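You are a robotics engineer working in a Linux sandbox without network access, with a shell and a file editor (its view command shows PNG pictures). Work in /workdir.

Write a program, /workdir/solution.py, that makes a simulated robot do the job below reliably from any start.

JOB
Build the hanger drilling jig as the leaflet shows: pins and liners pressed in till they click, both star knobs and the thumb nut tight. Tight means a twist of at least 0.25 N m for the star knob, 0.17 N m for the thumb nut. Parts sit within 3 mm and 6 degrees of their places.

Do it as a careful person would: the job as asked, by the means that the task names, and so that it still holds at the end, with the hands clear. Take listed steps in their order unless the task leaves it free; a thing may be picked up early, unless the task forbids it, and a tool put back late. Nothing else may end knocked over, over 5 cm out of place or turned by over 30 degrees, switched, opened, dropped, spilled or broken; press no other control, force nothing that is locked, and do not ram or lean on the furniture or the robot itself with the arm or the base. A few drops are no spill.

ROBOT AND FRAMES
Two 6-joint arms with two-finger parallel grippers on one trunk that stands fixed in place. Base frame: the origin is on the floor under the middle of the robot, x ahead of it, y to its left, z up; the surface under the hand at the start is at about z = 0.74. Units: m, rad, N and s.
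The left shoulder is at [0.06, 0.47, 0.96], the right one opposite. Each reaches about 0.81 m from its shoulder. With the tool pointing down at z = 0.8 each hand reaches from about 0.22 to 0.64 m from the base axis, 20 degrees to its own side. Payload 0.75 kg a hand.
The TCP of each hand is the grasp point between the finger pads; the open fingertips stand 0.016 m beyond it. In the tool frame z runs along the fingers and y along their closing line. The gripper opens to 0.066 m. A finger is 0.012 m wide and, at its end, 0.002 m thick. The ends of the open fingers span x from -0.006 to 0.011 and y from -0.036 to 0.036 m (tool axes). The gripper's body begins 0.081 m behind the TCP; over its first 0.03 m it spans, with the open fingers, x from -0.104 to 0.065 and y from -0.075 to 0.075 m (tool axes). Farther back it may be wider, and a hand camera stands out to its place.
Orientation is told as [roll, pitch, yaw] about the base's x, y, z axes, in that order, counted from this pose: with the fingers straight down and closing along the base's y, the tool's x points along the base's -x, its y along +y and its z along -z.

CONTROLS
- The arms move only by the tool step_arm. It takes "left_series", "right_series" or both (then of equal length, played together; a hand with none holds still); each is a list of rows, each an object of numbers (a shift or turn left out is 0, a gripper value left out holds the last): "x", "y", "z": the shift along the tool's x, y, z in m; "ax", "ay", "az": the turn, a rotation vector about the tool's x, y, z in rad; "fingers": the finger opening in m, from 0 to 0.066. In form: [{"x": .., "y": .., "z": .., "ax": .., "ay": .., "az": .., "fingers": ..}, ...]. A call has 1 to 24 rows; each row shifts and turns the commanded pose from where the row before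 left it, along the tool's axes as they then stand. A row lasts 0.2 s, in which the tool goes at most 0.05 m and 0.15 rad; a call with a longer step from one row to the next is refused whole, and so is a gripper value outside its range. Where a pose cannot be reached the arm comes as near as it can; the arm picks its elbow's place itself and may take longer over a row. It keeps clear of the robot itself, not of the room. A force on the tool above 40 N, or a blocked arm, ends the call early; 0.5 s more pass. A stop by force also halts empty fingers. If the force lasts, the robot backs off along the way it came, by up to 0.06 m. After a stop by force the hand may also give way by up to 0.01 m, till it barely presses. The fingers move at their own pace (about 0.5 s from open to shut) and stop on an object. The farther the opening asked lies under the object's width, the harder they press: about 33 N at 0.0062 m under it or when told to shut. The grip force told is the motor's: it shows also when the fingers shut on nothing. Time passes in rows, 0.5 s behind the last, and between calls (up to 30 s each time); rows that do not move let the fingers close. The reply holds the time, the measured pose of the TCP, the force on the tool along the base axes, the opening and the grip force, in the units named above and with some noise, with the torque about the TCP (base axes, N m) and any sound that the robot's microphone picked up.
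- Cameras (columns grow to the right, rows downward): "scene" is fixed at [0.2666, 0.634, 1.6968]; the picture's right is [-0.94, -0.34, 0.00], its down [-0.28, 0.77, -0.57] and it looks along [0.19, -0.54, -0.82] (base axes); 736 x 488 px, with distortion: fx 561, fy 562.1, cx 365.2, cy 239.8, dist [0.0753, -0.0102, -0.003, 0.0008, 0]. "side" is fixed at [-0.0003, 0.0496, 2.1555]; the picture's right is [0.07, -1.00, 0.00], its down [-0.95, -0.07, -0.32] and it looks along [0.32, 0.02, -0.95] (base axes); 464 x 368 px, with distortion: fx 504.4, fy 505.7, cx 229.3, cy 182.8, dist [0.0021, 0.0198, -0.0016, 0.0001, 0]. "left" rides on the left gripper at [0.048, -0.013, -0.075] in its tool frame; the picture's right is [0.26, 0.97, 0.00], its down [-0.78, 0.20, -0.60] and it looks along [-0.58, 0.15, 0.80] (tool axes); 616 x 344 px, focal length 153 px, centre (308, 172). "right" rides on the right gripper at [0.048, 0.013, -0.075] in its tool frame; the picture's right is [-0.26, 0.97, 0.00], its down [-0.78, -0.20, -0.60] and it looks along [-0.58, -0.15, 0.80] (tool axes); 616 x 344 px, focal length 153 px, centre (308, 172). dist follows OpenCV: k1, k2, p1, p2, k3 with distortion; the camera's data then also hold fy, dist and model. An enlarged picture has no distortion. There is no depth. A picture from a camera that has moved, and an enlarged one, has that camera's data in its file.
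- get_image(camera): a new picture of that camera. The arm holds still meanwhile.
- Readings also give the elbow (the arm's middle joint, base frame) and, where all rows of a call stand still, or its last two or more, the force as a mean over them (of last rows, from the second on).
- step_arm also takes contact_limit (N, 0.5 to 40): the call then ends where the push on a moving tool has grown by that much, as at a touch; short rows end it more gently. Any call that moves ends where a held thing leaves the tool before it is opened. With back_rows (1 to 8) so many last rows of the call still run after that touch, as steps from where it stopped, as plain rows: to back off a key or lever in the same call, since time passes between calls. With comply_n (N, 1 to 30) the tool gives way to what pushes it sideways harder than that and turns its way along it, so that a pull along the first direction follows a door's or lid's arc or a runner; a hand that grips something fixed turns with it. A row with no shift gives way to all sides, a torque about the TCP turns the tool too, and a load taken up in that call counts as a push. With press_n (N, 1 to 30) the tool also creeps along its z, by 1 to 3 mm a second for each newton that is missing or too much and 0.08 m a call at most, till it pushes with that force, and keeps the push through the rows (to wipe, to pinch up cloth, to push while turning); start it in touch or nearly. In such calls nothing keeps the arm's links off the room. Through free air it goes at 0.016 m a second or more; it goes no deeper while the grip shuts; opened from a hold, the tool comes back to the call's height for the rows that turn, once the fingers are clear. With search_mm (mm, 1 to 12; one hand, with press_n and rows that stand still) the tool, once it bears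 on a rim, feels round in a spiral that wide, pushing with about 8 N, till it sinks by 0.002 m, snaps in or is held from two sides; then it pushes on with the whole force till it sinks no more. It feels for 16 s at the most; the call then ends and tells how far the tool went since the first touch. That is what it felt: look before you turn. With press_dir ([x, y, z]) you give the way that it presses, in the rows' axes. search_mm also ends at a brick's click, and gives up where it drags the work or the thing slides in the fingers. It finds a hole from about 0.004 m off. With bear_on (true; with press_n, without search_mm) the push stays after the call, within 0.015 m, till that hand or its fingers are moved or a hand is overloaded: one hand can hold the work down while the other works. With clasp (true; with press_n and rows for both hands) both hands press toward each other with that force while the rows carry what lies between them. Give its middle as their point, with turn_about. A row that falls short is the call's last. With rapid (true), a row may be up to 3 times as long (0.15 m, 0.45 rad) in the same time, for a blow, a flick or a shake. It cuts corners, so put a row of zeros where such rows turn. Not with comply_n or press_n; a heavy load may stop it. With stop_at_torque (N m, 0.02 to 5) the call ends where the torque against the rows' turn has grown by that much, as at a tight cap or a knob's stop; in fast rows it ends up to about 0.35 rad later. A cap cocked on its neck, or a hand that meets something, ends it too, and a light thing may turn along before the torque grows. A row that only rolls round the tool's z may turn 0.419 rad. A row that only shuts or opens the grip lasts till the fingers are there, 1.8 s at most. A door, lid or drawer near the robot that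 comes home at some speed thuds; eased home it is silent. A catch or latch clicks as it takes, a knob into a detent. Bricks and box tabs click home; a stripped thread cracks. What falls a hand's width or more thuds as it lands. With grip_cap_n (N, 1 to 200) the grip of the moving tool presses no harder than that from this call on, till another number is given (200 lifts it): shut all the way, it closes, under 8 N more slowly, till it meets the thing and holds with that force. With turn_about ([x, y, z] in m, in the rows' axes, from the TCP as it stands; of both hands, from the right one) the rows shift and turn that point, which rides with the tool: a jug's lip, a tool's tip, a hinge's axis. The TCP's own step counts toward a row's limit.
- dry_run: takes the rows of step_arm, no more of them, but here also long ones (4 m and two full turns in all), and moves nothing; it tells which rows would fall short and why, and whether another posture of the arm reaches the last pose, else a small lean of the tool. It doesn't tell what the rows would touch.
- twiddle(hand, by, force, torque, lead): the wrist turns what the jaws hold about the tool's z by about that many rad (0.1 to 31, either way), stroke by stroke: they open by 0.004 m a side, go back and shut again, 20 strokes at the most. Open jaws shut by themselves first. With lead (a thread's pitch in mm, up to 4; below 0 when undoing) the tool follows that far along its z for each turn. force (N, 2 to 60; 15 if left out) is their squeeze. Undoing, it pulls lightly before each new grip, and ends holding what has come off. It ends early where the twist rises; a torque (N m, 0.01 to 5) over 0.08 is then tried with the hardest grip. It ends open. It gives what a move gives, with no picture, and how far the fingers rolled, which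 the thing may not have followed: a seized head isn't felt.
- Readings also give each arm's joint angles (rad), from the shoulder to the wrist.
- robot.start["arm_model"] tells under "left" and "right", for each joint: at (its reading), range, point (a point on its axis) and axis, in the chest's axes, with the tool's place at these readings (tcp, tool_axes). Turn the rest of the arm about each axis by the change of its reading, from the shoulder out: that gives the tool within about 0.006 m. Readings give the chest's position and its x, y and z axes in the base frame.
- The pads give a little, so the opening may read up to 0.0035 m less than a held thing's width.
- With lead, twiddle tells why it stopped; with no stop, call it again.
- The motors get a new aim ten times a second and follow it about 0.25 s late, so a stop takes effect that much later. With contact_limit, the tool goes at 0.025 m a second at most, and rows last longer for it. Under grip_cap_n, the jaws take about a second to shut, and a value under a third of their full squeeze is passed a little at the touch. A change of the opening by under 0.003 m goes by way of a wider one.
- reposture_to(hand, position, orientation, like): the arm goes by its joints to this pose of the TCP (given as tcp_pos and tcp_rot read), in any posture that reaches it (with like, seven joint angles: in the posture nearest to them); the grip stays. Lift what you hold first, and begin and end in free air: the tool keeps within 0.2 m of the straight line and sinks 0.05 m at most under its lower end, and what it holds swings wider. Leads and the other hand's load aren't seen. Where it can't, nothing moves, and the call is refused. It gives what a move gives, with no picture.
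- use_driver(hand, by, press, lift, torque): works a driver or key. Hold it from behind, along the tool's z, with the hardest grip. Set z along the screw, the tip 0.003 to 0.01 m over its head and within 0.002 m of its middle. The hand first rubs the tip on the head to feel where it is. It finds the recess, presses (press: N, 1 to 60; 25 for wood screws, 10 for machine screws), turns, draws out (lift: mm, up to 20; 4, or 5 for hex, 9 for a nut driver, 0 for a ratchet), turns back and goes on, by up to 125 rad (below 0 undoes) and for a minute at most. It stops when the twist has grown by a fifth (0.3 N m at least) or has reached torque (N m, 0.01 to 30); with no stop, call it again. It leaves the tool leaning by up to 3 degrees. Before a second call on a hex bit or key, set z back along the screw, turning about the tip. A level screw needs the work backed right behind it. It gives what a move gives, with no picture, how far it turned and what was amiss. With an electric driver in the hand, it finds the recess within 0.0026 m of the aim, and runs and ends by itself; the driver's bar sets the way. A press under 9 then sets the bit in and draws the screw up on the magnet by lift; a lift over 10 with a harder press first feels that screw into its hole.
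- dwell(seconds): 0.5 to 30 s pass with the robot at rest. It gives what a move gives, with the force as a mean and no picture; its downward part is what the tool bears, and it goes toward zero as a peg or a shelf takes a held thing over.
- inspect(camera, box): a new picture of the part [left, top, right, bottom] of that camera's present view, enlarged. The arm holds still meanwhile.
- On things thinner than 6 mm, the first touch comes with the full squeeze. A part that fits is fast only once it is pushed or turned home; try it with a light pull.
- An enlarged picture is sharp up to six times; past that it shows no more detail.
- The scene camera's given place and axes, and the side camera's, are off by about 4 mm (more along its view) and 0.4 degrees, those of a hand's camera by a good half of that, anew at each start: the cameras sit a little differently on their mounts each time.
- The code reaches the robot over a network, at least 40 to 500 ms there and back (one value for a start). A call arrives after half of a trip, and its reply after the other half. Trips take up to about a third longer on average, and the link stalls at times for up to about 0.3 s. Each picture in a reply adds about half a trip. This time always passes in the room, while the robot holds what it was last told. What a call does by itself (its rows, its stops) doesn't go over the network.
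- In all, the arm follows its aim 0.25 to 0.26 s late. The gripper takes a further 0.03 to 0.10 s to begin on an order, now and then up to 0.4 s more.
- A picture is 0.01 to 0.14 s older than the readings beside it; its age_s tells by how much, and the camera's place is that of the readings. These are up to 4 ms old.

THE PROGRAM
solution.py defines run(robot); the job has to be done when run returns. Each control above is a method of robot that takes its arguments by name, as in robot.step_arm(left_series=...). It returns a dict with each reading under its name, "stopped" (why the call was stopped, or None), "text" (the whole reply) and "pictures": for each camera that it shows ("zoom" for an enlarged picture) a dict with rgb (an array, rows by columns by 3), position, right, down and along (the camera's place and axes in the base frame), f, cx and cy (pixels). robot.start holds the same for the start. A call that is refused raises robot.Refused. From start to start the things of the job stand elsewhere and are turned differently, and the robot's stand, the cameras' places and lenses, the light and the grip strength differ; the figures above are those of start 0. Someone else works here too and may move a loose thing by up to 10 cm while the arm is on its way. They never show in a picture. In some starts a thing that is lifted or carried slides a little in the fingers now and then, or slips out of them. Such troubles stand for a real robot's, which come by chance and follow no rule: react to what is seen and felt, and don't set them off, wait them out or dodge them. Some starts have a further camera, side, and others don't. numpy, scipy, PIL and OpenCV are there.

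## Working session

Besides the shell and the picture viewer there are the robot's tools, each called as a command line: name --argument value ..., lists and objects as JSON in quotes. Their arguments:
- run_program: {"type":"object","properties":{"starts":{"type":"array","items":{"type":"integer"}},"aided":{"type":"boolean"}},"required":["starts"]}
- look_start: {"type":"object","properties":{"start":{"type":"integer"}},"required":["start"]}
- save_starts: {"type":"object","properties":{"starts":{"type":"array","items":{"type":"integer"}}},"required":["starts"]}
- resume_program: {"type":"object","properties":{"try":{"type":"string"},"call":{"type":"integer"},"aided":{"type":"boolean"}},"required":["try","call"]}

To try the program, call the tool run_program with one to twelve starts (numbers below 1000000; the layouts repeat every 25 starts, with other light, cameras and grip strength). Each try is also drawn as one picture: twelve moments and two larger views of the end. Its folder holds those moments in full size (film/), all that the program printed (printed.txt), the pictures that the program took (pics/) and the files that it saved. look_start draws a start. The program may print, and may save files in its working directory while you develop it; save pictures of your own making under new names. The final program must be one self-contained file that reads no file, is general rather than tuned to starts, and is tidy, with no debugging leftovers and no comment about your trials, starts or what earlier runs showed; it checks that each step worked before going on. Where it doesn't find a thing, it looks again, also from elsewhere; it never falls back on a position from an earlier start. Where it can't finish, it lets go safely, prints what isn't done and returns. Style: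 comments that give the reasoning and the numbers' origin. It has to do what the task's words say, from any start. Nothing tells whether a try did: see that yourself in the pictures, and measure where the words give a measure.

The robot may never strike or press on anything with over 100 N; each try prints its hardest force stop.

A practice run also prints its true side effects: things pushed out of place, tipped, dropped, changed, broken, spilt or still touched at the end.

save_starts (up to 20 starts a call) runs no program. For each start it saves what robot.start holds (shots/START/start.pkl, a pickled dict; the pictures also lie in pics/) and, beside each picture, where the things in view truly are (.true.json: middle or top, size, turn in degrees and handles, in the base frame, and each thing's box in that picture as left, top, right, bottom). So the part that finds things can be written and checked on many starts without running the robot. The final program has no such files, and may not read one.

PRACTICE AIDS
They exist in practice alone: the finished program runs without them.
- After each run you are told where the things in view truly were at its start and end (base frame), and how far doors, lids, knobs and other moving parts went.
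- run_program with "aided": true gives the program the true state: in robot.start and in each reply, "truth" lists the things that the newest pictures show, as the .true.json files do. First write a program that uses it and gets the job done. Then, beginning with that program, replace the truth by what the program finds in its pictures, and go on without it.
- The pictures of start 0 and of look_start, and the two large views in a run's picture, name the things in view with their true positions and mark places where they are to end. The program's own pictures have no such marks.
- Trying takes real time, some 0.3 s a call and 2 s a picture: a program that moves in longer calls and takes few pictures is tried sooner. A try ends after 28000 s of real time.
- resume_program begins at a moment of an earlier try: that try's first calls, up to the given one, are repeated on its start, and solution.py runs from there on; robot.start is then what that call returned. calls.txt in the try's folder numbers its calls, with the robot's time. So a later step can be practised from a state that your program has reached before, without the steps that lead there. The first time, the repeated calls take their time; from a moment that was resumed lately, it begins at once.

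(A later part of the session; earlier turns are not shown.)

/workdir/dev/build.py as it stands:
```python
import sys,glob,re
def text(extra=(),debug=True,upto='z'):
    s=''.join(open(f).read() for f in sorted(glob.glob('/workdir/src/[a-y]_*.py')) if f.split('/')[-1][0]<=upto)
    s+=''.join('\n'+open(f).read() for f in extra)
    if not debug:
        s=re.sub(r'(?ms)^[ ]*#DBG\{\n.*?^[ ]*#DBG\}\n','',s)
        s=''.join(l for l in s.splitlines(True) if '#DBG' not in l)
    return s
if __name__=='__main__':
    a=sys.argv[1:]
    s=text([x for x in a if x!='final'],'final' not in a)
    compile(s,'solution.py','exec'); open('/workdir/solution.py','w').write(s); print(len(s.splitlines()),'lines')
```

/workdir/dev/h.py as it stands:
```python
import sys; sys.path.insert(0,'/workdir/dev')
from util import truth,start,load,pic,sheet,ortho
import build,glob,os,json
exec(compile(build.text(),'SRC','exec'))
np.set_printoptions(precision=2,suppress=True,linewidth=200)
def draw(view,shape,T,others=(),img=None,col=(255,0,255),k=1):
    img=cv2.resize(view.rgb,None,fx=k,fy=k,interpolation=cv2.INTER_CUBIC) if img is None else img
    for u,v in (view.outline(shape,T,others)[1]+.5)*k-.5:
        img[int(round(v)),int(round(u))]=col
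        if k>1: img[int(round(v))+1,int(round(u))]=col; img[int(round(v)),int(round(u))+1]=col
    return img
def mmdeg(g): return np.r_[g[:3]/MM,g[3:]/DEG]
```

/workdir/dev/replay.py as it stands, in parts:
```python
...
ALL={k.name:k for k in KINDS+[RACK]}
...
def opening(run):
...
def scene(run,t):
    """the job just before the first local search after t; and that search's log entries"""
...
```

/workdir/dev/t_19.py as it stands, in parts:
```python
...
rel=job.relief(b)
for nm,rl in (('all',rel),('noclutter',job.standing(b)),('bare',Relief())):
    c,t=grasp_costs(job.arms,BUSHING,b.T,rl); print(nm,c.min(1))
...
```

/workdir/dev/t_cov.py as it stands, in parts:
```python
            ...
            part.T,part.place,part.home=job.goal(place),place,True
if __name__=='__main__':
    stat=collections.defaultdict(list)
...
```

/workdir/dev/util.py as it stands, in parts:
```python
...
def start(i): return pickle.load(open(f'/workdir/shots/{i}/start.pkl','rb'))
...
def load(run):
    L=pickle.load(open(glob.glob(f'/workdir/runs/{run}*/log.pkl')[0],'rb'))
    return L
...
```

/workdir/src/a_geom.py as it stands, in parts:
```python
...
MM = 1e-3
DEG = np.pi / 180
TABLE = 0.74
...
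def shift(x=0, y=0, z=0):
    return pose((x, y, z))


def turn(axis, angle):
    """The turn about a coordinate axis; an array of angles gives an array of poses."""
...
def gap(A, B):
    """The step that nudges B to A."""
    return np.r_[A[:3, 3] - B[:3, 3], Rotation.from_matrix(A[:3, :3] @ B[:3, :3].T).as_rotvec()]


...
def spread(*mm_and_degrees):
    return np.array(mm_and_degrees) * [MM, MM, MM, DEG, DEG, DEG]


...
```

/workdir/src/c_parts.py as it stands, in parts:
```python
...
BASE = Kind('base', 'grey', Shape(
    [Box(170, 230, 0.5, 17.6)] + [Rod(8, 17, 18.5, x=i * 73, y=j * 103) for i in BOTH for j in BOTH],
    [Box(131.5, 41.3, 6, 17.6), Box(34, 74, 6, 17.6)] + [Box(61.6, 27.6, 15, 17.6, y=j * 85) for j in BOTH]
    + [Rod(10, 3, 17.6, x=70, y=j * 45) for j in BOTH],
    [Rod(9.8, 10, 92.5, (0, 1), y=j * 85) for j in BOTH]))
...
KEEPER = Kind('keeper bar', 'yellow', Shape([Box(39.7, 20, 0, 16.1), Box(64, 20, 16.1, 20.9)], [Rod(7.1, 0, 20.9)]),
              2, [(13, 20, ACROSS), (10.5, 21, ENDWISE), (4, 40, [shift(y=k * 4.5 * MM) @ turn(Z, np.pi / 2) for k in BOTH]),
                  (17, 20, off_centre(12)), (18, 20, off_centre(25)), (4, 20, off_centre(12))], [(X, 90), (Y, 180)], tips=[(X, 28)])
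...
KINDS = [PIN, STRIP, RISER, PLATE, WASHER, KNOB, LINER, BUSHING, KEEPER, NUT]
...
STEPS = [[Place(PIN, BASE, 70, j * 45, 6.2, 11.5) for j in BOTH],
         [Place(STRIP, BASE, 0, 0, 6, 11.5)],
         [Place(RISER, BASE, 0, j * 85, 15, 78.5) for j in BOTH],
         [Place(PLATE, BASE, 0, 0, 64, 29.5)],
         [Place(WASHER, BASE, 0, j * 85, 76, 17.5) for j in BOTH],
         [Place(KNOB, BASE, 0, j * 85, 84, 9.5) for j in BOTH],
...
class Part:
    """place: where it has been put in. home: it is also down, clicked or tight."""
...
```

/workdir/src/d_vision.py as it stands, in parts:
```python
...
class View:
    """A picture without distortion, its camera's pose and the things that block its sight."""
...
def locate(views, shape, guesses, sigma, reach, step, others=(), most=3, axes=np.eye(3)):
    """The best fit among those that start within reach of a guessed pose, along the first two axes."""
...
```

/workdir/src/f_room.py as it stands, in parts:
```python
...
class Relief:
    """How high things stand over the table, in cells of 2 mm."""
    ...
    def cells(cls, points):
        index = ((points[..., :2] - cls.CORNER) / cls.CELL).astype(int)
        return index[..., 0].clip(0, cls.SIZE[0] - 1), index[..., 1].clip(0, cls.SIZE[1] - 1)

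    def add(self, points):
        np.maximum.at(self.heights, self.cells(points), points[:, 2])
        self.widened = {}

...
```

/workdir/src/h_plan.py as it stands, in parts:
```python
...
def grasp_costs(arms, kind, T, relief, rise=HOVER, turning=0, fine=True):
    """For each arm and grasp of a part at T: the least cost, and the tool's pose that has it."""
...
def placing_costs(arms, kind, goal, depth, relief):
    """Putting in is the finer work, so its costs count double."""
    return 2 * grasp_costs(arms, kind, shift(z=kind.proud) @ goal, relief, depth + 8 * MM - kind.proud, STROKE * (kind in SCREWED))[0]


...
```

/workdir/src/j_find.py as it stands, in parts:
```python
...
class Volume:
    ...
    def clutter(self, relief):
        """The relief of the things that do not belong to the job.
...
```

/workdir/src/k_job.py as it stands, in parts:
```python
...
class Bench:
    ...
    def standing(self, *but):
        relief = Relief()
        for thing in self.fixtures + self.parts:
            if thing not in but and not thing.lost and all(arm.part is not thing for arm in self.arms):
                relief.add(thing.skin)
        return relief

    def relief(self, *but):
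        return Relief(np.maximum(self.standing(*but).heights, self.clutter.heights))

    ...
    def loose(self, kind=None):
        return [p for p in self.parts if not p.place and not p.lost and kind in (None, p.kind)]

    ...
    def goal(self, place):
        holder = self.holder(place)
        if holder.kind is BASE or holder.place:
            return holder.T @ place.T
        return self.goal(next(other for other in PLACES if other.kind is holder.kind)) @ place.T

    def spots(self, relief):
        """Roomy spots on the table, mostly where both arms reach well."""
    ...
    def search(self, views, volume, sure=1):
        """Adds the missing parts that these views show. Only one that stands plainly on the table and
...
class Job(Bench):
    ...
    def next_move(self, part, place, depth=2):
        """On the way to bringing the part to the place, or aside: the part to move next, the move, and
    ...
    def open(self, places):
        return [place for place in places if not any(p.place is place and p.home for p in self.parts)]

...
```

run_program --starts '[20,21,22,23,24,403]' --aided false

```text
start 20: the program ran to its end; ended at 43 s after 30 calls; force stops 0; side effects: none; picture: runs/043_start20/film.png
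truly, at the start (base frame, m): backing strip middle [0.353, 0.092, 0.746], turned -58.0 degrees; guide plate middle [0.495, 0.328, 0.758], turned -14.0 degrees; riser block middle [0.314, 0.228, 0.764], turned -177.0 degrees; thick washer middle [0.408, 0.18, 0.744], turned 29.0 degrees; drill bushing middle [0.58, -0.331, 0.758], turned 147.0 degrees; riser block middle [0.312, 0.384, 0.764], turned -84.0 degrees; thick washer middle [0.265, 0.219, 0.744], turned -78.0 degrees; drill bushing middle [0.519, -0.069, 0.756], turned 12.0 degrees; keeper bar middle [0.301, -0.013, 0.751], turned -85.0 degrees; stop pin middle [0.402, 0.057, 0.748], turned 38.0 degrees; star knob middle [0.401, -0.246, 0.754], turned 144.0 degrees; brass liner middle [0.426, -0.188, 0.75], turned 171.0 degrees; stop pin middle [0.631, -0.074, 0.76], turned 157.0 degrees; star knob middle [0.368, -0.085, 0.754], turned -69.0 degrees; brass liner middle [0.671, -0.22, 0.75], turned -22.0 degrees; thumb nut middle [0.303, -0.174, 0.749], turned 50.0 degrees
truly, at the end (base frame, m): backing strip middle [0.353, 0.092, 0.746], turned -58.0 degrees; guide plate middle [0.495, 0.328, 0.758], turned -14.0 degrees; riser block middle [0.314, 0.228, 0.764], turned -177.0 degrees; thick washer middle [0.408, 0.18, 0.744], turned 29.0 degrees; drill bushing middle [0.58, -0.331, 0.758], turned 147.0 degrees; riser block middle [0.312, 0.384, 0.764], turned -84.0 degrees; thick washer middle [0.265, 0.219, 0.744], turned -78.0 degrees; drill bushing middle [0.519, -0.069, 0.756], turned 12.0 degrees; keeper bar middle [0.301, -0.013, 0.751], turned -85.0 degrees; stop pin middle [0.402, 0.057, 0.748], turned 38.0 degrees; star knob middle [0.401, -0.246, 0.754], turned 144.0 degrees; brass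 liner middle [0.426, -0.188, 0.75], turned 171.0 degrees; stop pin middle [0.631, -0.074, 0.76], turned 157.0 degrees; star knob middle [0.368, -0.085, 0.754], turned -69.0 degrees; brass liner middle [0.671, -0.22, 0.75], turned -22.0 degrees; thumb nut middle [0.303, -0.174, 0.749], turned 50.0 degrees
Giving up: the left hand camera does not see the base.
Not done: stop pin, stop pin, backing strip, riser, riser, guide plate, washer, washer, star knob, star knob, liner, liner, bushing, bushing, keeper bar, thumb nut.
sim 43 real 65

start 21: the program ran to its end; ended at 1166 s after 677 calls; force stops 0; side effects: none; picture: runs/043_start21/film.png
truly, at the start (base frame, m): backing strip middle [0.322, 0.173, 0.746], turned 156.0 degrees; guide plate middle [0.524, 0.297, 0.758], turned -35.0 degrees; riser block middle [0.31, 0.283, 0.764], turned -76.0 degrees; thick washer middle [0.397, -0.297, 0.744], turned 33.0 degrees; drill bushing middle [0.303, 0.006, 0.758], turned 108.0 degrees; riser block middle [0.386, -0.019, 0.764], turned -170.0 degrees; thick washer middle [0.295, -0.066, 0.744], turned -34.0 degrees; drill bushing middle [0.577, -0.319, 0.758], turned 35.0 degrees; keeper bar middle [0.373, -0.098, 0.751], turned 80.0 degrees; stop pin middle [0.446, -0.126, 0.76], turned -139.0 degrees; star knob middle [0.386, -0.171, 0.754], turned 150.0 degrees; brass liner middle [0.487, 0.01, 0.756], turned -114.0 degrees; stop pin middle [0.317, -0.156, 0.76], turned 156.0 degrees; star knob middle [0.326, -0.275, 0.754], turned 86.0 degrees; brass liner middle [0.635, -0.133, 0.75], turned -122.0 degrees; thumb nut middle [0.489, -0.339, 0.749], turned 91.0 degrees
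truly, at the end (base frame, m): backing strip middle [0.52, 0.02, 0.752], turned 90.0 degrees; guide plate middle [0.52, 0.019, 0.822], turned -90.0 degrees; riser block middle [0.52, 0.105, 0.779], turned -90.0 degrees; thick washer middle [0.52, -0.065, 0.82], turned 102.0 degrees; drill bushing middle [0.565, 0.019, 0.824], turned 100.0 degrees; riser block middle [0.52, -0.065, 0.779], turned 90.0 degrees; thick washer middle [0.52, 0.104, 0.82], turned -7.0 degrees; drill bushing middle [0.475, 0.019, 0.824], turned 100.0 degrees; keeper bar middle [0.52, 0.02, 0.824], turned 91.0 degrees; stop pin middle [0.589, 0.065, 0.766], turned -163.0 degrees; star knob middle [0.519, 0.104, 0.838], turned -56.0 degrees; brass liner middle [0.565, 0.019, 0.814], turned -29.0 degrees; stop pin middle [0.59, -0.025, 0.766], turned 154.0 degrees; star knob middle [0.52, -0.064, 0.838], turned 168.0 degrees; brass liner middle [0.475, 0.019, 0.814], turned -121.0 degrees; thumb nut middle [0.52, 0.019, 0.843], turned 154.0 degrees
The jig is built.
sim 1166 real 2098

start 22: the program ran to its end; ended at 1783 s after 874 calls; force stops 0; side effects: none; picture: runs/043_start22/film.png
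truly, at the start (base frame, m): backing strip middle [0.326, 0.181, 0.746], turned 113.0 degrees; guide plate middle [0.542, 0.262, 0.758], turned 5.0 degrees; riser block middle [0.278, 0.31, 0.764], turned 173.0 degrees; thick washer middle [0.39, -0.167, 0.744], turned -121.0 degrees; drill bushing middle [0.5, -0.331, 0.758], turned 151.0 degrees; riser block middle [0.374, 0.274, 0.764], turned 55.0 degrees; thick washer middle [0.631, -0.249, 0.744], turned -8.0 degrees; drill bushing middle [0.661, -0.099, 0.758], turned 94.0 degrees; keeper bar middle [0.384, -0.036, 0.751], turned 117.0 degrees; stop pin middle [0.451, -0.305, 0.76], turned -137.0 degrees; star knob middle [0.574, -0.07, 0.754], turned -103.0 degrees; brass liner middle [0.311, -0.089, 0.75], turned 176.0 degrees; stop pin middle [0.494, -0.226, 0.76], turned -104.0 degrees; star knob middle [0.28, -0.012, 0.754], turned 143.0 degrees; brass liner middle [0.546, 0.076, 0.756], turned -69.0 degrees; thumb nut middle [0.316, -0.279, 0.749], turned 169.0 degrees
truly, at the end (base frame, m): backing strip middle [0.521, 0.069, 0.752], turned 90.0 degrees; guide plate middle [0.521, 0.069, 0.822], turned -90.0 degrees; riser block middle [0.519, 0.155, 0.779], turned -90.0 degrees; thick washer middle [0.52, 0.155, 0.82], turned -96.0 degrees; drill bushing middle [0.476, 0.07, 0.824], turned -119.0 degrees; riser block middle [0.52, -0.015, 0.779], turned -89.0 degrees; thick washer middle [0.52, -0.015, 0.82], turned 11.0 degrees; drill bushing middle [0.566, 0.069, 0.824], turned 143.0 degrees; keeper bar middle [0.521, 0.069, 0.824], turned 90.0 degrees; stop pin middle [0.59, 0.025, 0.766], turned -54.0 degrees; star knob middle [0.52, -0.016, 0.838], turned 20.0 degrees; brass liner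 middle [0.476, 0.069, 0.814], turned 178.0 degrees; stop pin middle [0.59, 0.115, 0.766], turned -155.0 degrees; star knob middle [0.52, 0.156, 0.838], turned 167.0 degrees; brass liner middle [0.566, 0.069, 0.814], turned -56.0 degrees; thumb nut middle [0.521, 0.069, 0.843], turned 121.0 degrees
Trying again: the riser is not where it was.
The jig is built.
sim 1782 real 2852

start 23: the program ran to its end; ended at 1165 s after 698 calls; force stops 0; side effects: none; picture: runs/043_start23/film.png
truly, at the start (base frame, m): backing strip middle [0.352, 0.157, 0.746], turned -175.0 degrees; guide plate middle [0.481, 0.334, 0.758], turned -12.0 degrees; riser block middle [0.318, 0.392, 0.764], turned 85.0 degrees; thick washer middle [0.336, -0.073, 0.744], turned -169.0 degrees; drill bushing middle [0.309, -0.145, 0.758], turned -70.0 degrees; riser block middle [0.351, 0.005, 0.764], turned 103.0 degrees; thick washer middle [0.374, -0.169, 0.744], turned 67.0 degrees; drill bushing middle [0.421, 0.021, 0.758], turned 86.0 degrees; keeper bar middle [0.311, -0.21, 0.751], turned 136.0 degrees; stop pin middle [0.563, -0.227, 0.76], turned 106.0 degrees; star knob middle [0.517, -0.032, 0.754], turned 56.0 degrees; brass liner middle [0.36, -0.084, 0.752], turned -128.0 degrees; stop pin middle [0.345, 0.109, 0.772], turned 49.0 degrees; star knob middle [0.631, -0.028, 0.754], turned 55.0 degrees; brass liner middle [0.471, -0.2, 0.75], turned 128.0 degrees; thumb nut middle [0.268, 0.069, 0.749], turned 93.0 degrees
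truly, at the end (base frame, m): backing strip middle [0.521, 0.119, 0.752], turned -90.0 degrees; guide plate middle [0.52, 0.12, 0.822], turned 90.0 degrees; riser block middle [0.52, 0.205, 0.779], turned 90.0 degrees; thick washer middle [0.52, 0.205, 0.82], turned -172.0 degrees; drill bushing middle [0.475, 0.119, 0.824], turned -69.0 degrees; riser block middle [0.52, 0.035, 0.779], turned 90.0 degrees; thick washer middle [0.52, 0.035, 0.82], turned 120.0 degrees; drill bushing middle [0.565, 0.119, 0.824], turned 106.0 degrees; keeper bar middle [0.519, 0.119, 0.824], turned 90.0 degrees; stop pin middle [0.59, 0.075, 0.766], turned 133.0 degrees; star knob middle [0.52, 0.036, 0.838], turned 166.0 degrees; brass liner middle [0.565, 0.12, 0.814], turned 135.0 degrees; stop pin middle [0.591, 0.165, 0.767], turned 158.0 degrees; star knob middle [0.52, 0.206, 0.838], turned 167.0 degrees; brass liner middle [0.475, 0.119, 0.814], turned 126.0 degrees; thumb nut middle [0.52, 0.12, 0.843], turned 45.0 degrees
The jig is built.
sim 1165 real 1988

start 24: the program ran to its end; ended at 978 s after 667 calls; force stops 0; side effects: none; picture: runs/043_start24/film.png
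truly, at the start (base frame, m): backing strip middle [0.377, 0.042, 0.746], turned -36.0 degrees; guide plate middle [0.457, 0.214, 0.758], turned -9.0 degrees; riser block middle [0.298, 0.269, 0.764], turned -116.0 degrees; thick washer middle [0.281, -0.187, 0.744], turned 3.0 degrees; drill bushing middle [0.337, -0.144, 0.758], turned 119.0 degrees; riser block middle [0.3, 0.155, 0.764], turned -177.0 degrees; thick washer middle [0.287, -0.028, 0.744], turned 145.0 degrees; drill bushing middle [0.705, -0.318, 0.758], turned -121.0 degrees; keeper bar middle [0.614, 0.116, 0.751], turned -17.0 degrees; stop pin middle [0.402, -0.048, 0.76], turned 167.0 degrees; star knob middle [0.302, -0.335, 0.754], turned -49.0 degrees; brass liner middle [0.274, -0.248, 0.75], turned 139.0 degrees; stop pin middle [0.428, -0.157, 0.76], turned -149.0 degrees; star knob middle [0.592, -0.371, 0.754], turned -7.0 degrees; brass liner middle [0.457, -0.402, 0.75], turned -115.0 degrees; thumb nut middle [0.38, -0.248, 0.749], turned 84.0 degrees
truly, at the end (base frame, m): backing strip middle [0.521, -0.029, 0.752], turned -90.0 degrees; guide plate middle [0.52, -0.031, 0.822], turned -90.0 degrees; riser block middle [0.519, 0.055, 0.779], turned 90.0 degrees; thick washer middle [0.52, -0.115, 0.82], turned -65.0 degrees; drill bushing middle [0.565, -0.03, 0.824], turned 149.0 degrees; riser block middle [0.519, -0.115, 0.779], turned 90.0 degrees; thick washer middle [0.52, 0.055, 0.82], turned -134.0 degrees; drill bushing middle [0.475, -0.031, 0.824], turned -123.0 degrees; keeper bar middle [0.614, 0.116, 0.751], turned -17.0 degrees; stop pin middle [0.59, 0.015, 0.766], turned -151.0 degrees; star knob middle [0.52, 0.054, 0.838], turned 8.0 degrees; brass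 liner middle [0.565, -0.03, 0.814], turned 26.0 degrees; stop pin middle [0.589, -0.076, 0.767], turned -65.0 degrees; star knob middle [0.52, -0.114, 0.838], turned 167.0 degrees; brass liner middle [0.475, -0.031, 0.814], turned 25.0 degrees; thumb nut middle [0.38, -0.248, 0.749], turned 84.0 degrees
Trying again: the stop pin slipped out.
Giving up: no way was found to bring the keeper bar to its place.
Not done: keeper bar, thumb nut.
sim 978 real 1621

start 403: the program ran to its end; ended at 2003 s after 1076 calls; force stops 0; side effects: dj nut is still touched; picture: runs/043_start403/film.png
truly, at the start (base frame, m): backing strip middle [0.423, 0.078, 0.746], turned -177.0 degrees; guide plate middle [0.539, 0.26, 0.758], turned -3.0 degrees; riser block middle [0.623, 0.151, 0.764], turned 90.0 degrees; thick washer middle [0.381, -0.278, 0.744], turned 145.0 degrees; drill bushing middle [0.393, -0.216, 0.758], turned -169.0 degrees; riser block middle [0.379, 0.234, 0.764], turned -94.0 degrees; thick washer middle [0.542, -0.382, 0.744], turned -96.0 degrees; drill bushing middle [0.586, 0.016, 0.764], turned -100.0 degrees; keeper bar middle [0.333, -0.009, 0.751], turned 29.0 degrees; stop pin middle [0.441, 0.077, 0.772], turned -39.0 degrees; star knob middle [0.553, -0.322, 0.754], turned 123.0 degrees; brass liner middle [0.315, -0.079, 0.75], turned -54.0 degrees; stop pin middle [0.459, -0.194, 0.76], turned -143.0 degrees; star knob middle [0.4, -0.121, 0.754], turned 9.0 degrees; brass liner middle [0.673, -0.312, 0.75], turned 160.0 degrees; thumb nut middle [0.426, -0.039, 0.749], turned 7.0 degrees
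truly, at the end (base frame, m): backing strip middle [0.57, 0.02, 0.752], turned 90.0 degrees; guide plate middle [0.569, 0.021, 0.822], turned -90.0 degrees; riser block middle [0.57, -0.065, 0.779], turned 89.0 degrees; thick washer middle [0.571, 0.105, 0.82], turned -180.0 degrees; drill bushing middle [0.524, 0.021, 0.824], turned -123.0 degrees; riser block middle [0.57, 0.106, 0.779], turned -90.0 degrees; thick washer middle [0.57, -0.065, 0.82], turned 13.0 degrees; drill bushing middle [0.615, 0.02, 0.824], turned -111.0 degrees; keeper bar middle [0.569, 0.021, 0.824], turned 90.0 degrees; stop pin middle [0.64, 0.065, 0.766], turned -57.0 degrees; star knob middle [0.569, -0.064, 0.838], turned -139.0 degrees; brass liner middle [0.614, 0.021, 0.814], turned 67.0 degrees; stop pin middle [0.64, -0.025, 0.766], turned -160.0 degrees; star knob middle [0.569, 0.106, 0.838], turned -120.0 degrees; brass liner middle [0.524, 0.021, 0.814], turned -136.0 degrees; thumb nut middle [0.569, 0.021, 0.847], turned -35.0 degrees
Trying again: the stop pin would not go in.
Trying again: the thumb nut slipped out.
dev time cap
sim 2003 real 3183
```

```bash
cd /workdir && cat src/g_setup.py; cat runs/043_start20/say.txt; ls runs/043_start20/pics; grep "MOVE\|MISHAP\|identify" runs/043_start24/say.txt | cut -c1-120 | head -20
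```

```text
# ---------------------------------------------------------------- finding the base and calibrating on it

class Stuck(Exception):
    """The job cannot go on."""


def within_reach(arm, T, span=0.575):
    """T, drawn in towards the shoulder if the wrist would be farther off than span."""
    wrist = T[:3, 3] - HAND * T[:3, 2] - shoulder(arm.side)[:3, 3]
    inward = max(0, 1 - np.sqrt(max(span ** 2 - wrist[2] ** 2, 0)) / norm(wrist[:2]))
    return shift(*-inward * wrist[:2]) @ T


def bearing(arm, point):
    x, y, _ = point - shoulder(arm.side)[:3, 3]
    return np.arctan2(y, x)


def parked(arm):
    """Out to the side and back, off the table and out of the cameras' way."""
    return backward(arm.side, shift(0.22, 0.55 * arm.side, 1.04) @ leaning(0.45 * arm.side, 0))


def find_base(robot):
    """Looks for the base square to the robot first, then turned any way, then with the other fixed camera."""
    fits = []
    for camera, most in (('scene', 5), ('scene', 90), ('side', 90)):
        if camera in robot.start['pictures'] and not any(fit.score > 0.45 for fit in fits):
            size = np.array(robot.start['pictures'][camera]['rgb'].shape[1::-1])
            whole = enlarge(robot, camera, size, np.array([0 * size, size]))
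            guesses = [shift(0.5, 0, TABLE) @ turn(Z, yaw * DEG) for yaw in range(-most, most + 1, 5)]
            fits.append(locate([whole], BASE.shape, guesses, spread(20, 20, 2, 0.3, 0.3, 3), 0.35, 5 * MM))
            note('base', view=pack(whole), T=fits[-1].T)  #DBG
            say('base', mmdeg(gap(fits[-1].T, np.eye(4))), fits[-1].score)  #DBG
    fit = max(fits, key=lambda fit: fit.score)
    if fit.score < 0.35:
        raise Stuck('the base was not found')
    return shift(*fit.T[:2, 3], TABLE) @ turn(Z, gap(fit.T, np.eye(4))[5])


# Each sight of the base: the yaw off the arm's bearing and the lean (degrees), and the distance (m).
# They differ widely so that every joint's error shows; the first ones keep well clear of everything.
SIGHTS = [(0, 25, 0.24), (0, 40, 0.34), (45, 35, 0.22), (70, 10, 0.17), (0, 0, 0.17), (-70, 10, 0.17),
          (-45, 35, 0.2), (0, 36, 0.17)]


def facing(arm, point, yaw, lean, distance, past=0):
    """The tool's pose that points at the point, or a little past it, from that distance if the arm gets there."""
    return within_reach(arm, pose(point) @ leaning(bearing(arm, point) + yaw * DEG, lean * DEG) @ shift(-past, 0, -distance))


def calibrate(arm, base, relief):
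    middle = apply(base, np.array([0, 0, 0.02]))
    guesses = [nudge(base, spread(0, 0, z, 0, 0, yaw)) for z in range(-40, 41, 20) for yaw in range(-8, 9, 4)]
    views = []
    for sight in SIGHTS:
        travel(arm, arm.joints(facing(arm, middle, *sight)), relief)
        view = arm.look(middle, 0.14)
        rough = len(arm.sightings) < 3
        fit = locate([view], BASE.shape, guesses if rough else [base], spread(30, 30, 30, 6, 6, 6),
                     0.08 if rough else 0.02, 5 * MM, most=6 if rough else 3)
        if fit.score > 0.5:
            arm.calibrate(view, base, Fit([view], BASE.shape, fit.T, spread(30, 30, 30, 6, 6, 6), reaches=(4,)))
        views.append(view)
    if len(arm.sightings) < 5:
        raise Stuck(f'the {arm.name} hand camera does not see the base')
    for view in views:
        view.T = arm.hand_at(view.q) @ arm.mount
    say('misfit', '%.2f' % arm.misfit.std(), len(arm.sightings))  #DBG
    return views


# Where the left hand's camera stands to survey the table, and the point on it that it looks at.
# Each point of the table is seen from two sides at least.
STATIONS = [((0.47, 0.22, 1.08), (0.66, 0.22)), ((0.42, 0.20, 1.08), (0.49, 0.20)), ((0.31, 0.22, 1.08), (0.33, 0.22)),
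            ((0.24, 0.42, 1.05), (0.39, 0.36)), ((0.30, 0.45, 1.05), (0.61, 0.36))]
BAND = 145  # the fingers leave this many rows free at the top of a hand camera's picture


def look_wide(arm):
    """Two pictures side by side of the free band."""
    arm.rest()
    return [arm.view(np.array([[left, 0], [left + 250, BAND]])) for left in (70, 296)]


def survey_from(arm, eye, target, relief):
    """Looks from the eye with the target in the middle of the free band."""
    x, y, z = np.r_[target, TABLE] - eye
    tilt = np.arctan2(np.hypot(x, y), -z) + np.arctan2(arm.wide.centre[1] - BAND / 2, arm.wide.f)
    camera = pose(eye) @ leaning(np.arctan2(y, x), tilt) @ turn(Z, np.pi / 2)
    travel(arm, arm.joints(within_reach(arm, camera @ inv(arm.mount))), relief)
    return look_wide(arm)


def survey(arm, relief, aside=(0, 0, 0)):
    mirror = np.array([1, arm.side, 1])
    return [view for eye, target in STATIONS
            for view in survey_from(arm, np.add(eye, aside) * mirror, target * mirror[:2], relief)]


def look_round(arm, point, radius, relief):
    """Pictures from several sides of what lies within radius of the point, or else of all that is round it.

    The hand stays well above anything that may stand unseen.
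    """
    views, leans = [], np.arange(-20, 50, 10)
    yaws, distance, past = ((-60, 0, 60), 0.17, 20 * MM) if radius else ((-75, -25, 25, 75), 0.24, 45 * MM)
    for yaw in yaws:
        tools = np.array([facing(arm, point, yaw, lean, distance, past) for lean in leans])
        cost = posture_cost(arm, tools) + ((leans - 20) / 15) ** 2
        cost[relief.headroom(apply(tools, bulk(arm)), 20) < 25 * MM] = np.inf
        if np.isfinite(cost.min()):
            travel(arm, arm.joints(tools[cost.argmin()]), relief)
            views += [arm.look(point, radius)] if radius else look_wide(arm)
    return views
   4.8 base [ 524.8 -104.1  737.2   -0.4   -0.     3.2] 0.47181234261712934
000_left.json
000_left.png
000_right.json
000_right.png
000_scene.json
000_scene.png
000_side.json
000_side.png
003_zoom.json
003_zoom.png
007_zoom.json
007_zoom.png
011_zoom.json
011_zoom.png
014_zoom.json
014_zoom.png
018_zoom.json
018_zoom.png
021_zoom.json
021_zoom.png
025_zoom.json
025_zoom.png
028_zoom.json
028_zoom.png
032_zoom.json
032_zoom.png
 123.3 identify liner [ 448. -394.  750.] liner 1.0:0.78 mb nut 1.0:0.53
 138.3 identify liner [ 265. -241.  750.] liner 1.0:0.75 mb nut 1.0:0.42
 153.3 identify mb nut [ 371. -240.  749.] mb nut 1.0:0.72 liner 1.0:0.40
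 167.9 identify op pin [392. -40. 760.] op pin 1.0:0.65 op pin -1.0:0.22
 184.5 identify op pin [ 418. -149.  760.] op pin 1.0:0.67 washer -0.0:0.21
 184.5 MOVE stop pin right cost 9.6 
 213.0 MISHAP the stop pin slipped out
 239.1 identify op pin [394. -41. 759.] op pin 1.0:0.65 op pin -1.0:0.21
 239.1 MOVE stop pin right cost 10.7 
 285.6 MOVE stop pin right cost 7.9 
 344.1 MOVE backing strip right cost 10.8 
 369.3 MOVE riser left cost 4.4 
 471.9 MOVE riser right cost 5.9 
 509.4 MOVE guide plate left cost 5.3 
 542.4 MOVE washer left cost 2.8 
 567.1 MOVE washer right cost 3.1 
 597.1 MOVE star knob right cost 13.4 [323. -15. 740.]
 622.1 MOVE star knob left cost 3.3 
 759.2 MOVE star knob right cost 2.3 
 863.5 MOVE liner right cost 7.4 
```

View /workdir/runs/043_start20/film.png

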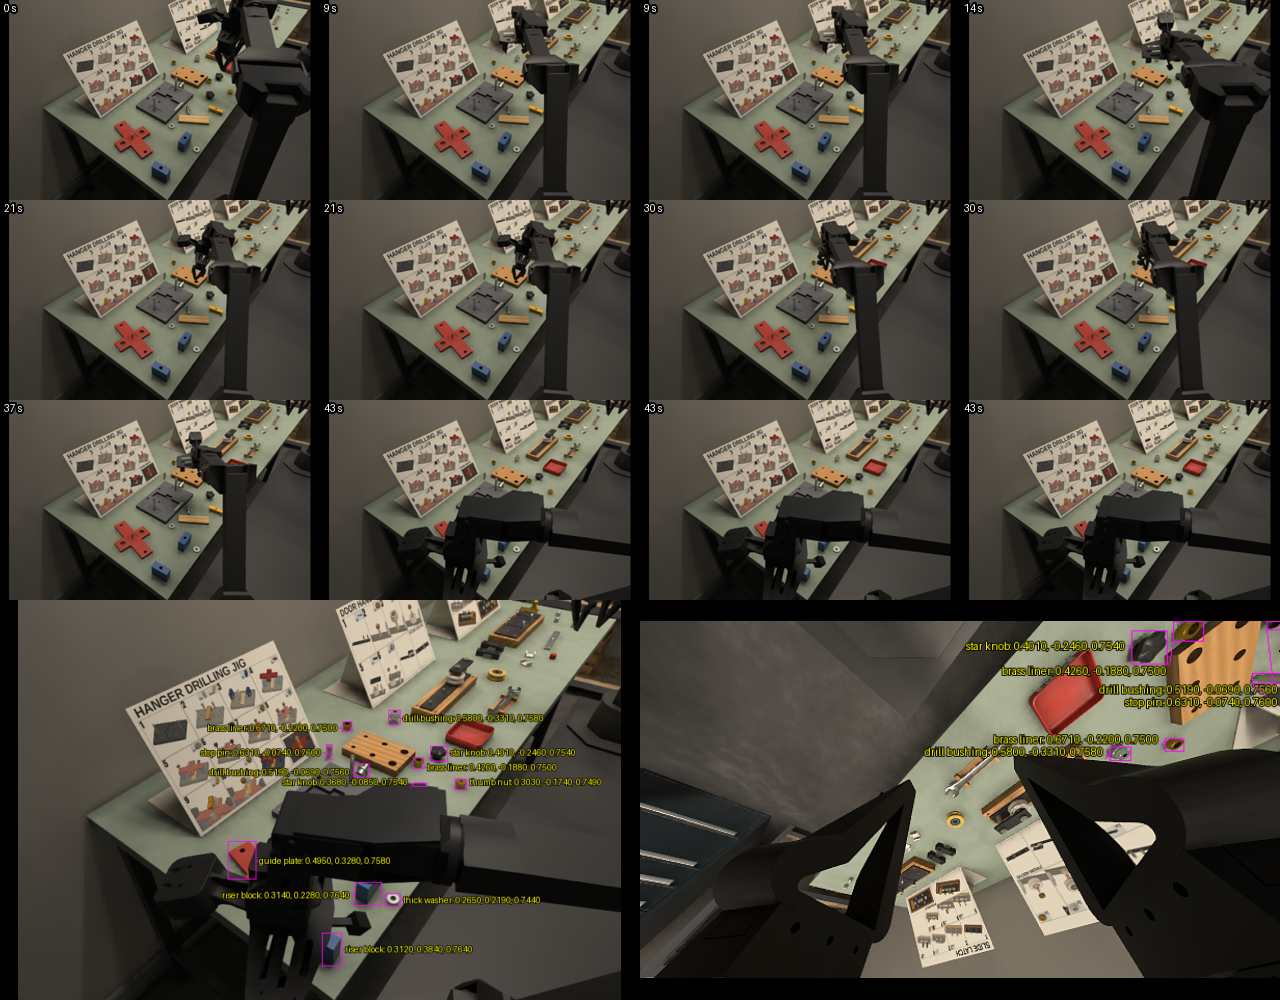

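```bash
cd /workdir && python3 - <<'E'
import glob,json,re,os
seen={}
for f in sorted(glob.glob('runs/*/pics/000_scene.json')+glob.glob('shots/*/pics/*scene.json')):
    m=re.search(r'start(\d+)|shots/(\d+)',f); k=int(m.group(1) or m.group(2))
    d=json.load(open(f)); s=os.path.join(os.path.dirname(os.path.dirname(f)),'say.txt')
    sc=None
    if os.path.exists(s):
        l=[x for x in open(s) if ' base ' in x[:14]]
        if l: sc=[round(float(x.split()[-1]),2) for x in l]
    if k not in seen or sc: seen[k]=([round(x,2) for x in d['position']],round(d.get('f',d.get('fx',0))),sc,os.path.exists(f.replace('scene','side')))
for k in sorted(seen,key=lambda k:(k%25,k)): print(k%25,k,*seen[k])
E
sed -n 1,58p src/d_vision.py
```

```text
0 0 [0.27, 0.63, 1.7] 561 None True
0 100 [0.35, 0.89, 1.45] 581 None True
0 200 [0.22, 0.81, 1.52] 611 None True
0 225 [0.4, 0.89, 1.44] 565 [0.78] True
0 250 [0.38, 0.73, 1.63] 527 [0.81] True
1 1 [0.17, 0.75, 1.58] 494 None True
1 101 [-0.07, 1.05, 1.68] 656 None True
1 201 [0.25, 0.93, 1.37] 555 [0.83] True
2 2 [0.12, 1.04, 1.63] 656 None True
2 102 [0.28, 0.71, 1.52] 539 None True
2 202 [0.71, -0.38, 1.64] 511 [0.77] True
2 227 [0.67, 0.66, 1.51] 549 [0.82] True
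3 3 [0.4, 0.72, 1.46] 565 None True
3 103 [0.17, 0.98, 1.65] 656 None True
3 303 [0.54, -0.66, 1.59] 545 [0.8] True
3 328 [0.73, -0.71, 1.96] 656 [0.77] True
3 353 [0.42, -0.82, 1.39] 522 [0.78] True
3 378 [0.03, -0.96, 1.7] 656 [0.8] True
3 403 [-0.04, -0.45, 1.62] 575 [0.77] True
4 4 [-0.1, -0.47, 1.56] 576 None True
4 104 [0.29, 0.73, 1.61] 517 None True
4 204 [0.15, 0.84, 1.43] 575 None True
4 254 [-0.18, -0.42, 1.48] 568 [0.79] True
5 5 [0.2, -0.75, 1.49] 656 None True
5 105 [0.23, -0.76, 1.48] 540 None True
5 205 [-0.07, -0.84, 1.81] 656 None True
5 255 [-0.0, -0.78, 1.89] 656 [0.77] True
5 280 [0.16, -0.76, 1.46] 648 [0.85] True
6 6 [-0.14, 0.56, 1.94] 656 None True
6 106 [0.74, -0.45, 1.7] 559 None True
6 206 [0.68, 0.65, 1.46] 487 [0.82] True
7 7 [0.08, 0.77, 1.38] 617 None True
7 107 [0.17, 0.77, 1.43] 579 None True
7 207 [0.16, 0.79, 1.39] 596 [0.66] True
8 8 [0.19, -0.75, 1.43] 571 None True
8 108 [0.13, -0.73, 1.43] 582 None True
8 208 [0.05, -1.03, 1.59] 656 None True
8 258 [0.32, -0.76, 1.45] 560 [0.78] True
9 9 [-0.06, 1.12, 1.57] 656 None True
9 109 [0.23, -0.67, 1.49] 566 None True
9 209 [0.28, -0.7, 1.45] 558 [0.83] True
10 10 [0.69, 0.75, 1.45] 496 None True
10 110 [0.22, -0.71, 1.44] 478 None True
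10 210 [0.75, -0.37, 1.69] 456 [0.79] True
10 235 [0.21, -0.71, 1.45] 481 [0.77] True
11 11 [0.39, 0.86, 1.37] 575 None True
11 111 [-0.23, -0.38, 1.92] 656 None True
11 261 [0.35, 0.82, 1.35] 536 [0.8] True
12 12 [0.41, 0.48, 1.69] 505 None True
12 112 [0.05, 0.58, 1.98] 656 None True
12 212 [0.19, 0.65, 1.49] 580 None True
12 262 [0.18, 1.01, 1.58] 656 [0.77] True
12 312 [-0.05, 0.54, 1.96] 656 [0.82] True
13 13 [0.21, -0.8, 1.44] 538 None True
13 113 [0.28, -0.82, 1.42] 546 None True
13 263 [0.26, 0.68, 1.46] 540 [0.82] True
13 288 [-0.07, -1.37, 1.86] 656 [0.71] True
13 313 [0.22, -0.84, 1.37] 542 [0.68] True
14 14 [0.14, 0.82, 1.48] 571 None True
14 114 [-0.49, -0.86, 2.07] 656 None True
14 214 [0.14, 0.86, 1.45] 594 None True
14 239 [0.21, 0.86, 1.47] 570 [0.73] True
14 264 [-0.25, -0.48, 1.4] 556 [0.76] True
14 314 [0.28, 0.89, 1.42] 563 [0.81] True
15 15 [0.78, -0.43, 1.68] 473 None True
15 115 [0.61, 0.44, 1.67] 463 None True
15 265 [0.15, -1.08, 1.63] 656 [0.75] True
15 290 [0.58, 0.49, 1.64] 477 [0.79] True
15 315 [0.34, -0.85, 1.39] 624 [0.8] True
16 16 [0.81, 0.8, 1.85] 656 None True
16 116 [0.14, 0.79, 1.39] 558 None True
16 266 [0.24, 0.69, 1.56] 506 [0.84] True
16 316 [0.12, 0.75, 1.44] 543 [0.52] True
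17 17 [0.05, 0.73, 1.39] 656 None True
17 117 [0.31, 0.83, 1.37] 645 None True
17 242 [0.83, -0.33, 1.67] 642 [0.82] True
17 317 [0.22, -0.7, 1.42] 546 [0.8] True
18 18 [0.17, 0.77, 1.5] 630 None True
18 118 [0.74, -0.52, 1.58] 564 None True
18 243 [0.15, 0.8, 1.45] 639 [0.78] True
18 268 [0.65, -0.5, 1.64] 535 [0.81] True
18 318 [0.66, 0.49, 1.7] 495 [0.8] True
19 19 [0.32, 0.75, 1.5] 512 None True
19 119 [0.33, 0.73, 1.51] 502 None True
19 269 [-0.02, -0.71, 1.92] 656 [0.8] True
19 294 [0.74, -0.55, 1.6] 474 [0.77] True
19 319 [0.79, -0.38, 1.69] 464 [0.8] True
20 20 [0.07, 0.71, 1.47] 544 [0.47] True
21 21 [0.7, -0.66, 1.5] 548 [0.83] True
22 22 [0.66, -0.68, 1.48] 562 [0.75] True
23 23 [-0.2, -0.38, 1.4] 567 [0.83] True
24 24 [-0.28, 0.5, 1.84] 656 [0.82] True


# ---------------------------------------------------------------- fitting outlines to pictures

def disc(diameter):
    return cv2.getStructuringElement(cv2.MORPH_ELLIPSE, (int(diameter) | 1,) * 2)


def direction(normals):
    """Which of eight directions an edge has."""
    return np.rint(np.arctan2(normals[:, 1], normals[:, 0]) / np.pi * 8).astype(int) % 8


class View:
    """A picture without distortion, its camera's pose and the things that block its sight."""

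    def __init__(self, picture):
        self.rgb, self.f = picture['rgb'], picture['f']
        self.centre = np.array([picture['cx'], picture['cy']]) - 0.5
        self.size = np.array(self.rgb.shape[1::-1])
        u, _, v = np.linalg.svd(np.transpose([picture[k] for k in ('right', 'down', 'along')]))
        self.T = pose(picture['position'], u @ v)
        self.blockers = []  # (shape, pose in the camera's frame)
        # In logarithms, an edge has the same strength in any light.
        self.log = cv2.GaussianBlur(np.log(self.rgb.astype(np.float32) + 25), (0, 0), 0.8)
        self.maps, self.known = {}, np.zeros(self.rgb.shape[:2], np.uint8)  # known: a bit for each direction
        self.colours, self.q = None, None  # q: the joint angles at which a hand's camera took it

    def pixel(self, points):
        c = (points - self.T[:3, 3]) @ self.T[:3, :3]
        return self.f * c[..., :2] / np.maximum(c[..., 2:], 1e-3) + self.centre

    def sees(self, points, others=()):
        uv = self.pixel(points)
        seen = ((uv > 2) & (uv < self.size - 3)).all(-1)
        front = Group([(shape, self.T @ T) for shape, T in self.blockers] + list(others))
        seen[seen] = ~front.hides(points[seen], self.T[:3, 3])
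        return seen

    def outline(self, shape, T, others=()):
        """The shape's visible edge points, with their pixels and the normals there."""
        points, along = shape.edges(apply(inv(T), self.T[:3, 3]))
        points, along = apply(T, points), along @ T[:3, :3].T
        seen = self.sees(points, [(shape, T), *others])
        points, along = points[seen], along[seen]
        uv = self.pixel(points)
        t = self.pixel(points + 1e-4 * along / norm(along, axis=1, keepdims=True)) - uv
        return points, uv, t[:, ::-1] * [-1, 1] / (norm(t, axis=1, keepdims=True) + 1e-9)

    def slopes(self, points, normals, origin):
        """How far each edge point's pixel moves along its normal as the thing is nudged."""
        c = (points - self.T[:3, 3]) @ self.T[:3, :3]
        d = np.c_[normals, -(normals * c[:, :2]).sum(1) / c[:, 2]] * self.f / c[:, 2:] @ self.T[:3, :3].T
        return np.c_[d, np.cross(points - origin, d)]

    def edges_across(self, uv, normals, reach):
        """The strength (0 to 1) and offset of the edges met along each normal."""
        steps = np.arange(-reach - 2, reach + 3)
```

```bash
cd /workdir/dev && cat > t_24.py <<'E'
from replay import *
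def initial(run,t=1e9):
    L,S,overview,tones_=opening(run)
    r=types.SimpleNamespace(start=start(0)); r.start.setdefault('stopped',None); r.start.setdefault('text','')
    job=Job(r)
    for arm,s in zip(job.arms,S): arm.errors=s['errors']
    base=Part(BASE,S[0]['base']); job.fixtures.append(base); job.explained.add(base.skin); job.overview=overview
    for e in L:
        if e['tag']=='pick': break
        if e['tag']=='admit':
            p=Part(ALL[e['kind']],e['T'])
            (job.parts if p.kind in KINDS else job.fixtures).append(p); job.explained.add(p.skin)
    job.clutter=overview.clutter(job.explained)
    return job
if __name__=='__main__':
    job=initial('043_start24')
    k=job.loose(KEEPER)[0]; print(k.middle*1e3,gap(k.T,np.eye(4))[3:]/DEG, job.fixtures[0].T[:3,3]*1e3)
    def rep(tag):
        rel=job.relief(k)
        for nm,rl in (('all',rel),('noclutter',job.standing(k)),('bare',Relief())):
            c,t=grasp_costs(job.arms,KEEPER,k.T,rl); print(tag,nm,c.min(1),np.isfinite(c).sum(1))
        pl=STEPS[8][0]; c=placing_costs(job.arms,KEEPER,job.goal(pl),pl.depth,rel); print('  placing',c.min(1),np.isfinite(c).sum(1))
        m=job.next_move(k,pl); print('  move',m and (m[1].cost,m[1].target[:3,3],m[2]), 'spots',len(job.spots(rel)))
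    rep('start')
    for st in STEPS[:8]:
        for pl,p in zip(st,job.loose(st[0].kind)): p.T,p.place,p.home=job.goal(pl),pl,True
    rep('built')
    rel=job.relief(k)
    for x in np.arange(.56,.70,.01): print(round(x,2),np.rint((rel.heights[rel.cells(np.array([[x,y,0] for y in np.arange(.06,.2,.01)]))]-TABLE)*1e3))
E
OMP_NUM_THREADS=1 python3 t_24.py; tail -8 ../runs/043_start24/say.txt | cut -c1-150
```

```text
[604.27 123.71 750.88] [-1.57 -0.37 72.09] [510.05 -22.21 740.  ]
start all [inf inf] [0 0]
start noclutter [inf inf] [0 0]
start bare [inf inf] [0 0]
  placing [7.18 2.  ] [103 156]
  move None spots 16
built all [inf inf] [0 0]
built noclutter [inf inf] [0 0]
built bare [inf inf] [0 0]
  placing [12.92  2.  ] [ 66 105]
  move None spots 16
0.56 [17. 17. 17. 17.  0.  0.  0.  0.  0.  0.  0.  0.  0.  0.  0.]
0.57 [17. 17. 17. 17.  0.  0.  0.  0.  0.  0.  0.  0.  0.  0.  0.]
0.58 [17. 17. 18. 17.  0.  0.  0.  0.  0.  0.  0.  0.  0.  0.  0.]
0.59 [17. 17. 17. 17.  0.  0.  0.  0.  0.  0.  0.  0.  0.  0.  0.]
0.6 [0. 0. 0. 0. 0. 0. 0. 0. 0. 0. 0. 0. 0. 0. 0.]
0.61 [0. 0. 0. 0. 0. 0. 0. 0. 0. 0. 0. 0. 0. 0. 0.]
0.62 [0. 0. 0. 0. 0. 0. 0. 0. 0. 0. 0. 0. 0. 0. 0.]
0.63 [0. 0. 0. 0. 0. 0. 0. 0. 0. 0. 0. 0. 0. 0. 0.]
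0.64 [0. 0. 0. 0. 0. 0. 0. 0. 0. 0. 0. 0. 0. 0. 0.]
0.65 [0. 0. 0. 0. 0. 0. 0. 0. 0. 0. 0. 0. 0. 0. 0.]
0.66 [0. 0. 0. 0. 0. 0. 0. 0. 0. 0. 0. 0. 0. 0. 0.]
0.67 [25. 30. 30. 30. 30. 30. 36. 36. 36. 30.  0.  0.  0.  0.  0.]
0.68 [41. 46. 46. 46. 46. 46. 51. 51. 51. 46.  0.  0.  0.  0.  0.]
0.69 [62. 67. 67. 67. 67. 67. 72. 72. 72. 67. 30.  0.  0.  0.  0.]
 961.3   place cost 0.7
 964.7   centring [1.  0.8 0.9]
 964.7   held [ 0.9  0.  -0.5 -0.  -0.3  0. ] 0.82 252 or [ 0.9  0.  -0.5 -0.  -0.3  0. ] 0.82 opening 22.8
 964.7   holder [-0.2  0.2 -0.1 -0.  -0.  -0.1] 0.89 235
 969.6     peck [0. 0.] from [ 0.4  0.7 22.6] [-0.9  0.   8.2  0.   0.2 -0. ] F [1.  1.5 3.1] M [-1.2  1.5 -0.3] w 22.8
 970.7     down [-0.   0.5  0.2  0.4 -0.1  0. ] F [0.6 0.5 5.9] M [-2.1  1.6  0.1] w 22.6
 973.7   holder [ 0.3  0.1 -0.5 -0.  -0.1 -0.1] 0.83 438
 973.7   CHECK [-0.2 -0.1  0.8 -0.1 -0.2 -0. ] 0.76 338
```

```bash
cd /workdir/dev && cat > t_b0.py <<'E'
from h import *
import glob,json,re,os
seen={}
for f in sorted(glob.glob('/workdir/runs/*/pics/000_scene.json')+glob.glob('/workdir/shots/*/pics/*scene.json')):
    m=re.search(r'start(\d+)|shots/(\d+)',f); seen[int(m.group(1) or m.group(2))]=f
def view(f):
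    d=json.load(open(f)); rgb=cv2.imread(f[:-4]+'png')[...,::-1].copy(); fx=d.get('fx',d.get('f'))
    K=np.array([[fx,0,d['cx']-.5],[0,d.get('fy',fx),d['cy']-.5],[0,0,1]]); K2=K.copy(); K2[1,1]=fx
    rgb=cv2.undistort(rgb,K,np.array(d.get('dist',[0]*5),float),None,K2)
    return View(dict(d,rgb=rgb,f=fx))
for k in sorted(seen,key=lambda k:(k%25,k))[int(sys.argv[1])::2]:
    out=[]
    for cam in('scene','side'):
        v=view(seen[k].replace('scene',cam))
        g=[shift(0.5,0,TABLE)@turn(Z,y*DEG) for y in (-5,0,5)]
        fit=locate([v],BASE.shape,g,spread(20,20,2,.3,.3,3),.35,5*MM)
        out.append('%s %4.0f %4.0f %4.1f %.2f'%(cam,*fit.T[:2,3]*1e3,gap(fit.T,np.eye(4))[5]/DEG,fit.score))
    print(k%25,k,' | '.join(out),flush=True)
E
(OMP_NUM_THREADS=1 python3 t_b0.py 0 > /tmp/b0.txt &  OMP_NUM_THREADS=1 python3 t_b0.py 1 > /tmp/b1.txt; wait); sort -n -k1,1 -k2,2 /tmp/b0.txt /tmp/b1.txt | awk '$7<0.72 || $1>=20 {print} {n++; if($13<0.6) bad++} END {print n, "side<0.6:", bad}'
```

```text
3 403 scene  573   23  0.3 0.66 | side  576   27 -0.3 0.74
5 105 scene  520  -25  0.2 0.63 | side  510  -28 -0.1 0.63
5 205 scene  527 -189 -0.6 0.49 | side  516  -28  0.6 0.65
5 255 scene  533  -21 -0.1 0.55 | side  523  -34  0.4 0.73
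5 280 scene  518  -34  0.1 0.71 | side  521  -27  0.3 0.70
6 6 scene  527  -31  0.1 0.60 | side  526  -28  0.7 0.62
10 110 scene  513   58 -0.0 0.66 | side  519   67  0.2 0.72
11 111 scene  518   83 -0.3 0.70 | side  512   73 -0.2 0.66
12 112 scene  520  -35 -0.2 0.68 | side  518  -35 -0.0 0.69
12 312 scene  516  -32 -0.0 0.69 | side  518  -30  0.2 0.59
14 114 scene  520  115  0.3 0.65 | side  524  113 -0.5 0.61
19 269 scene  527   18 -0.2 0.54 | side  524   16  0.3 0.59
20 20 scene  515   74  0.1 0.78 | side  523   74 -0.1 0.69
21 21 scene  526   33 -0.4 0.78 | side  520   18  0.1 0.67
22 22 scene  524   74 -0.3 0.71 | side  526   68  0.0 0.77
23 23 scene  524  114 -0.4 0.81 | side  519  118 -0.5 0.53
24 24 scene  510  -22  0.4 0.69 | side  517  -29  0.1 0.73
92 side<0.6: 16
```

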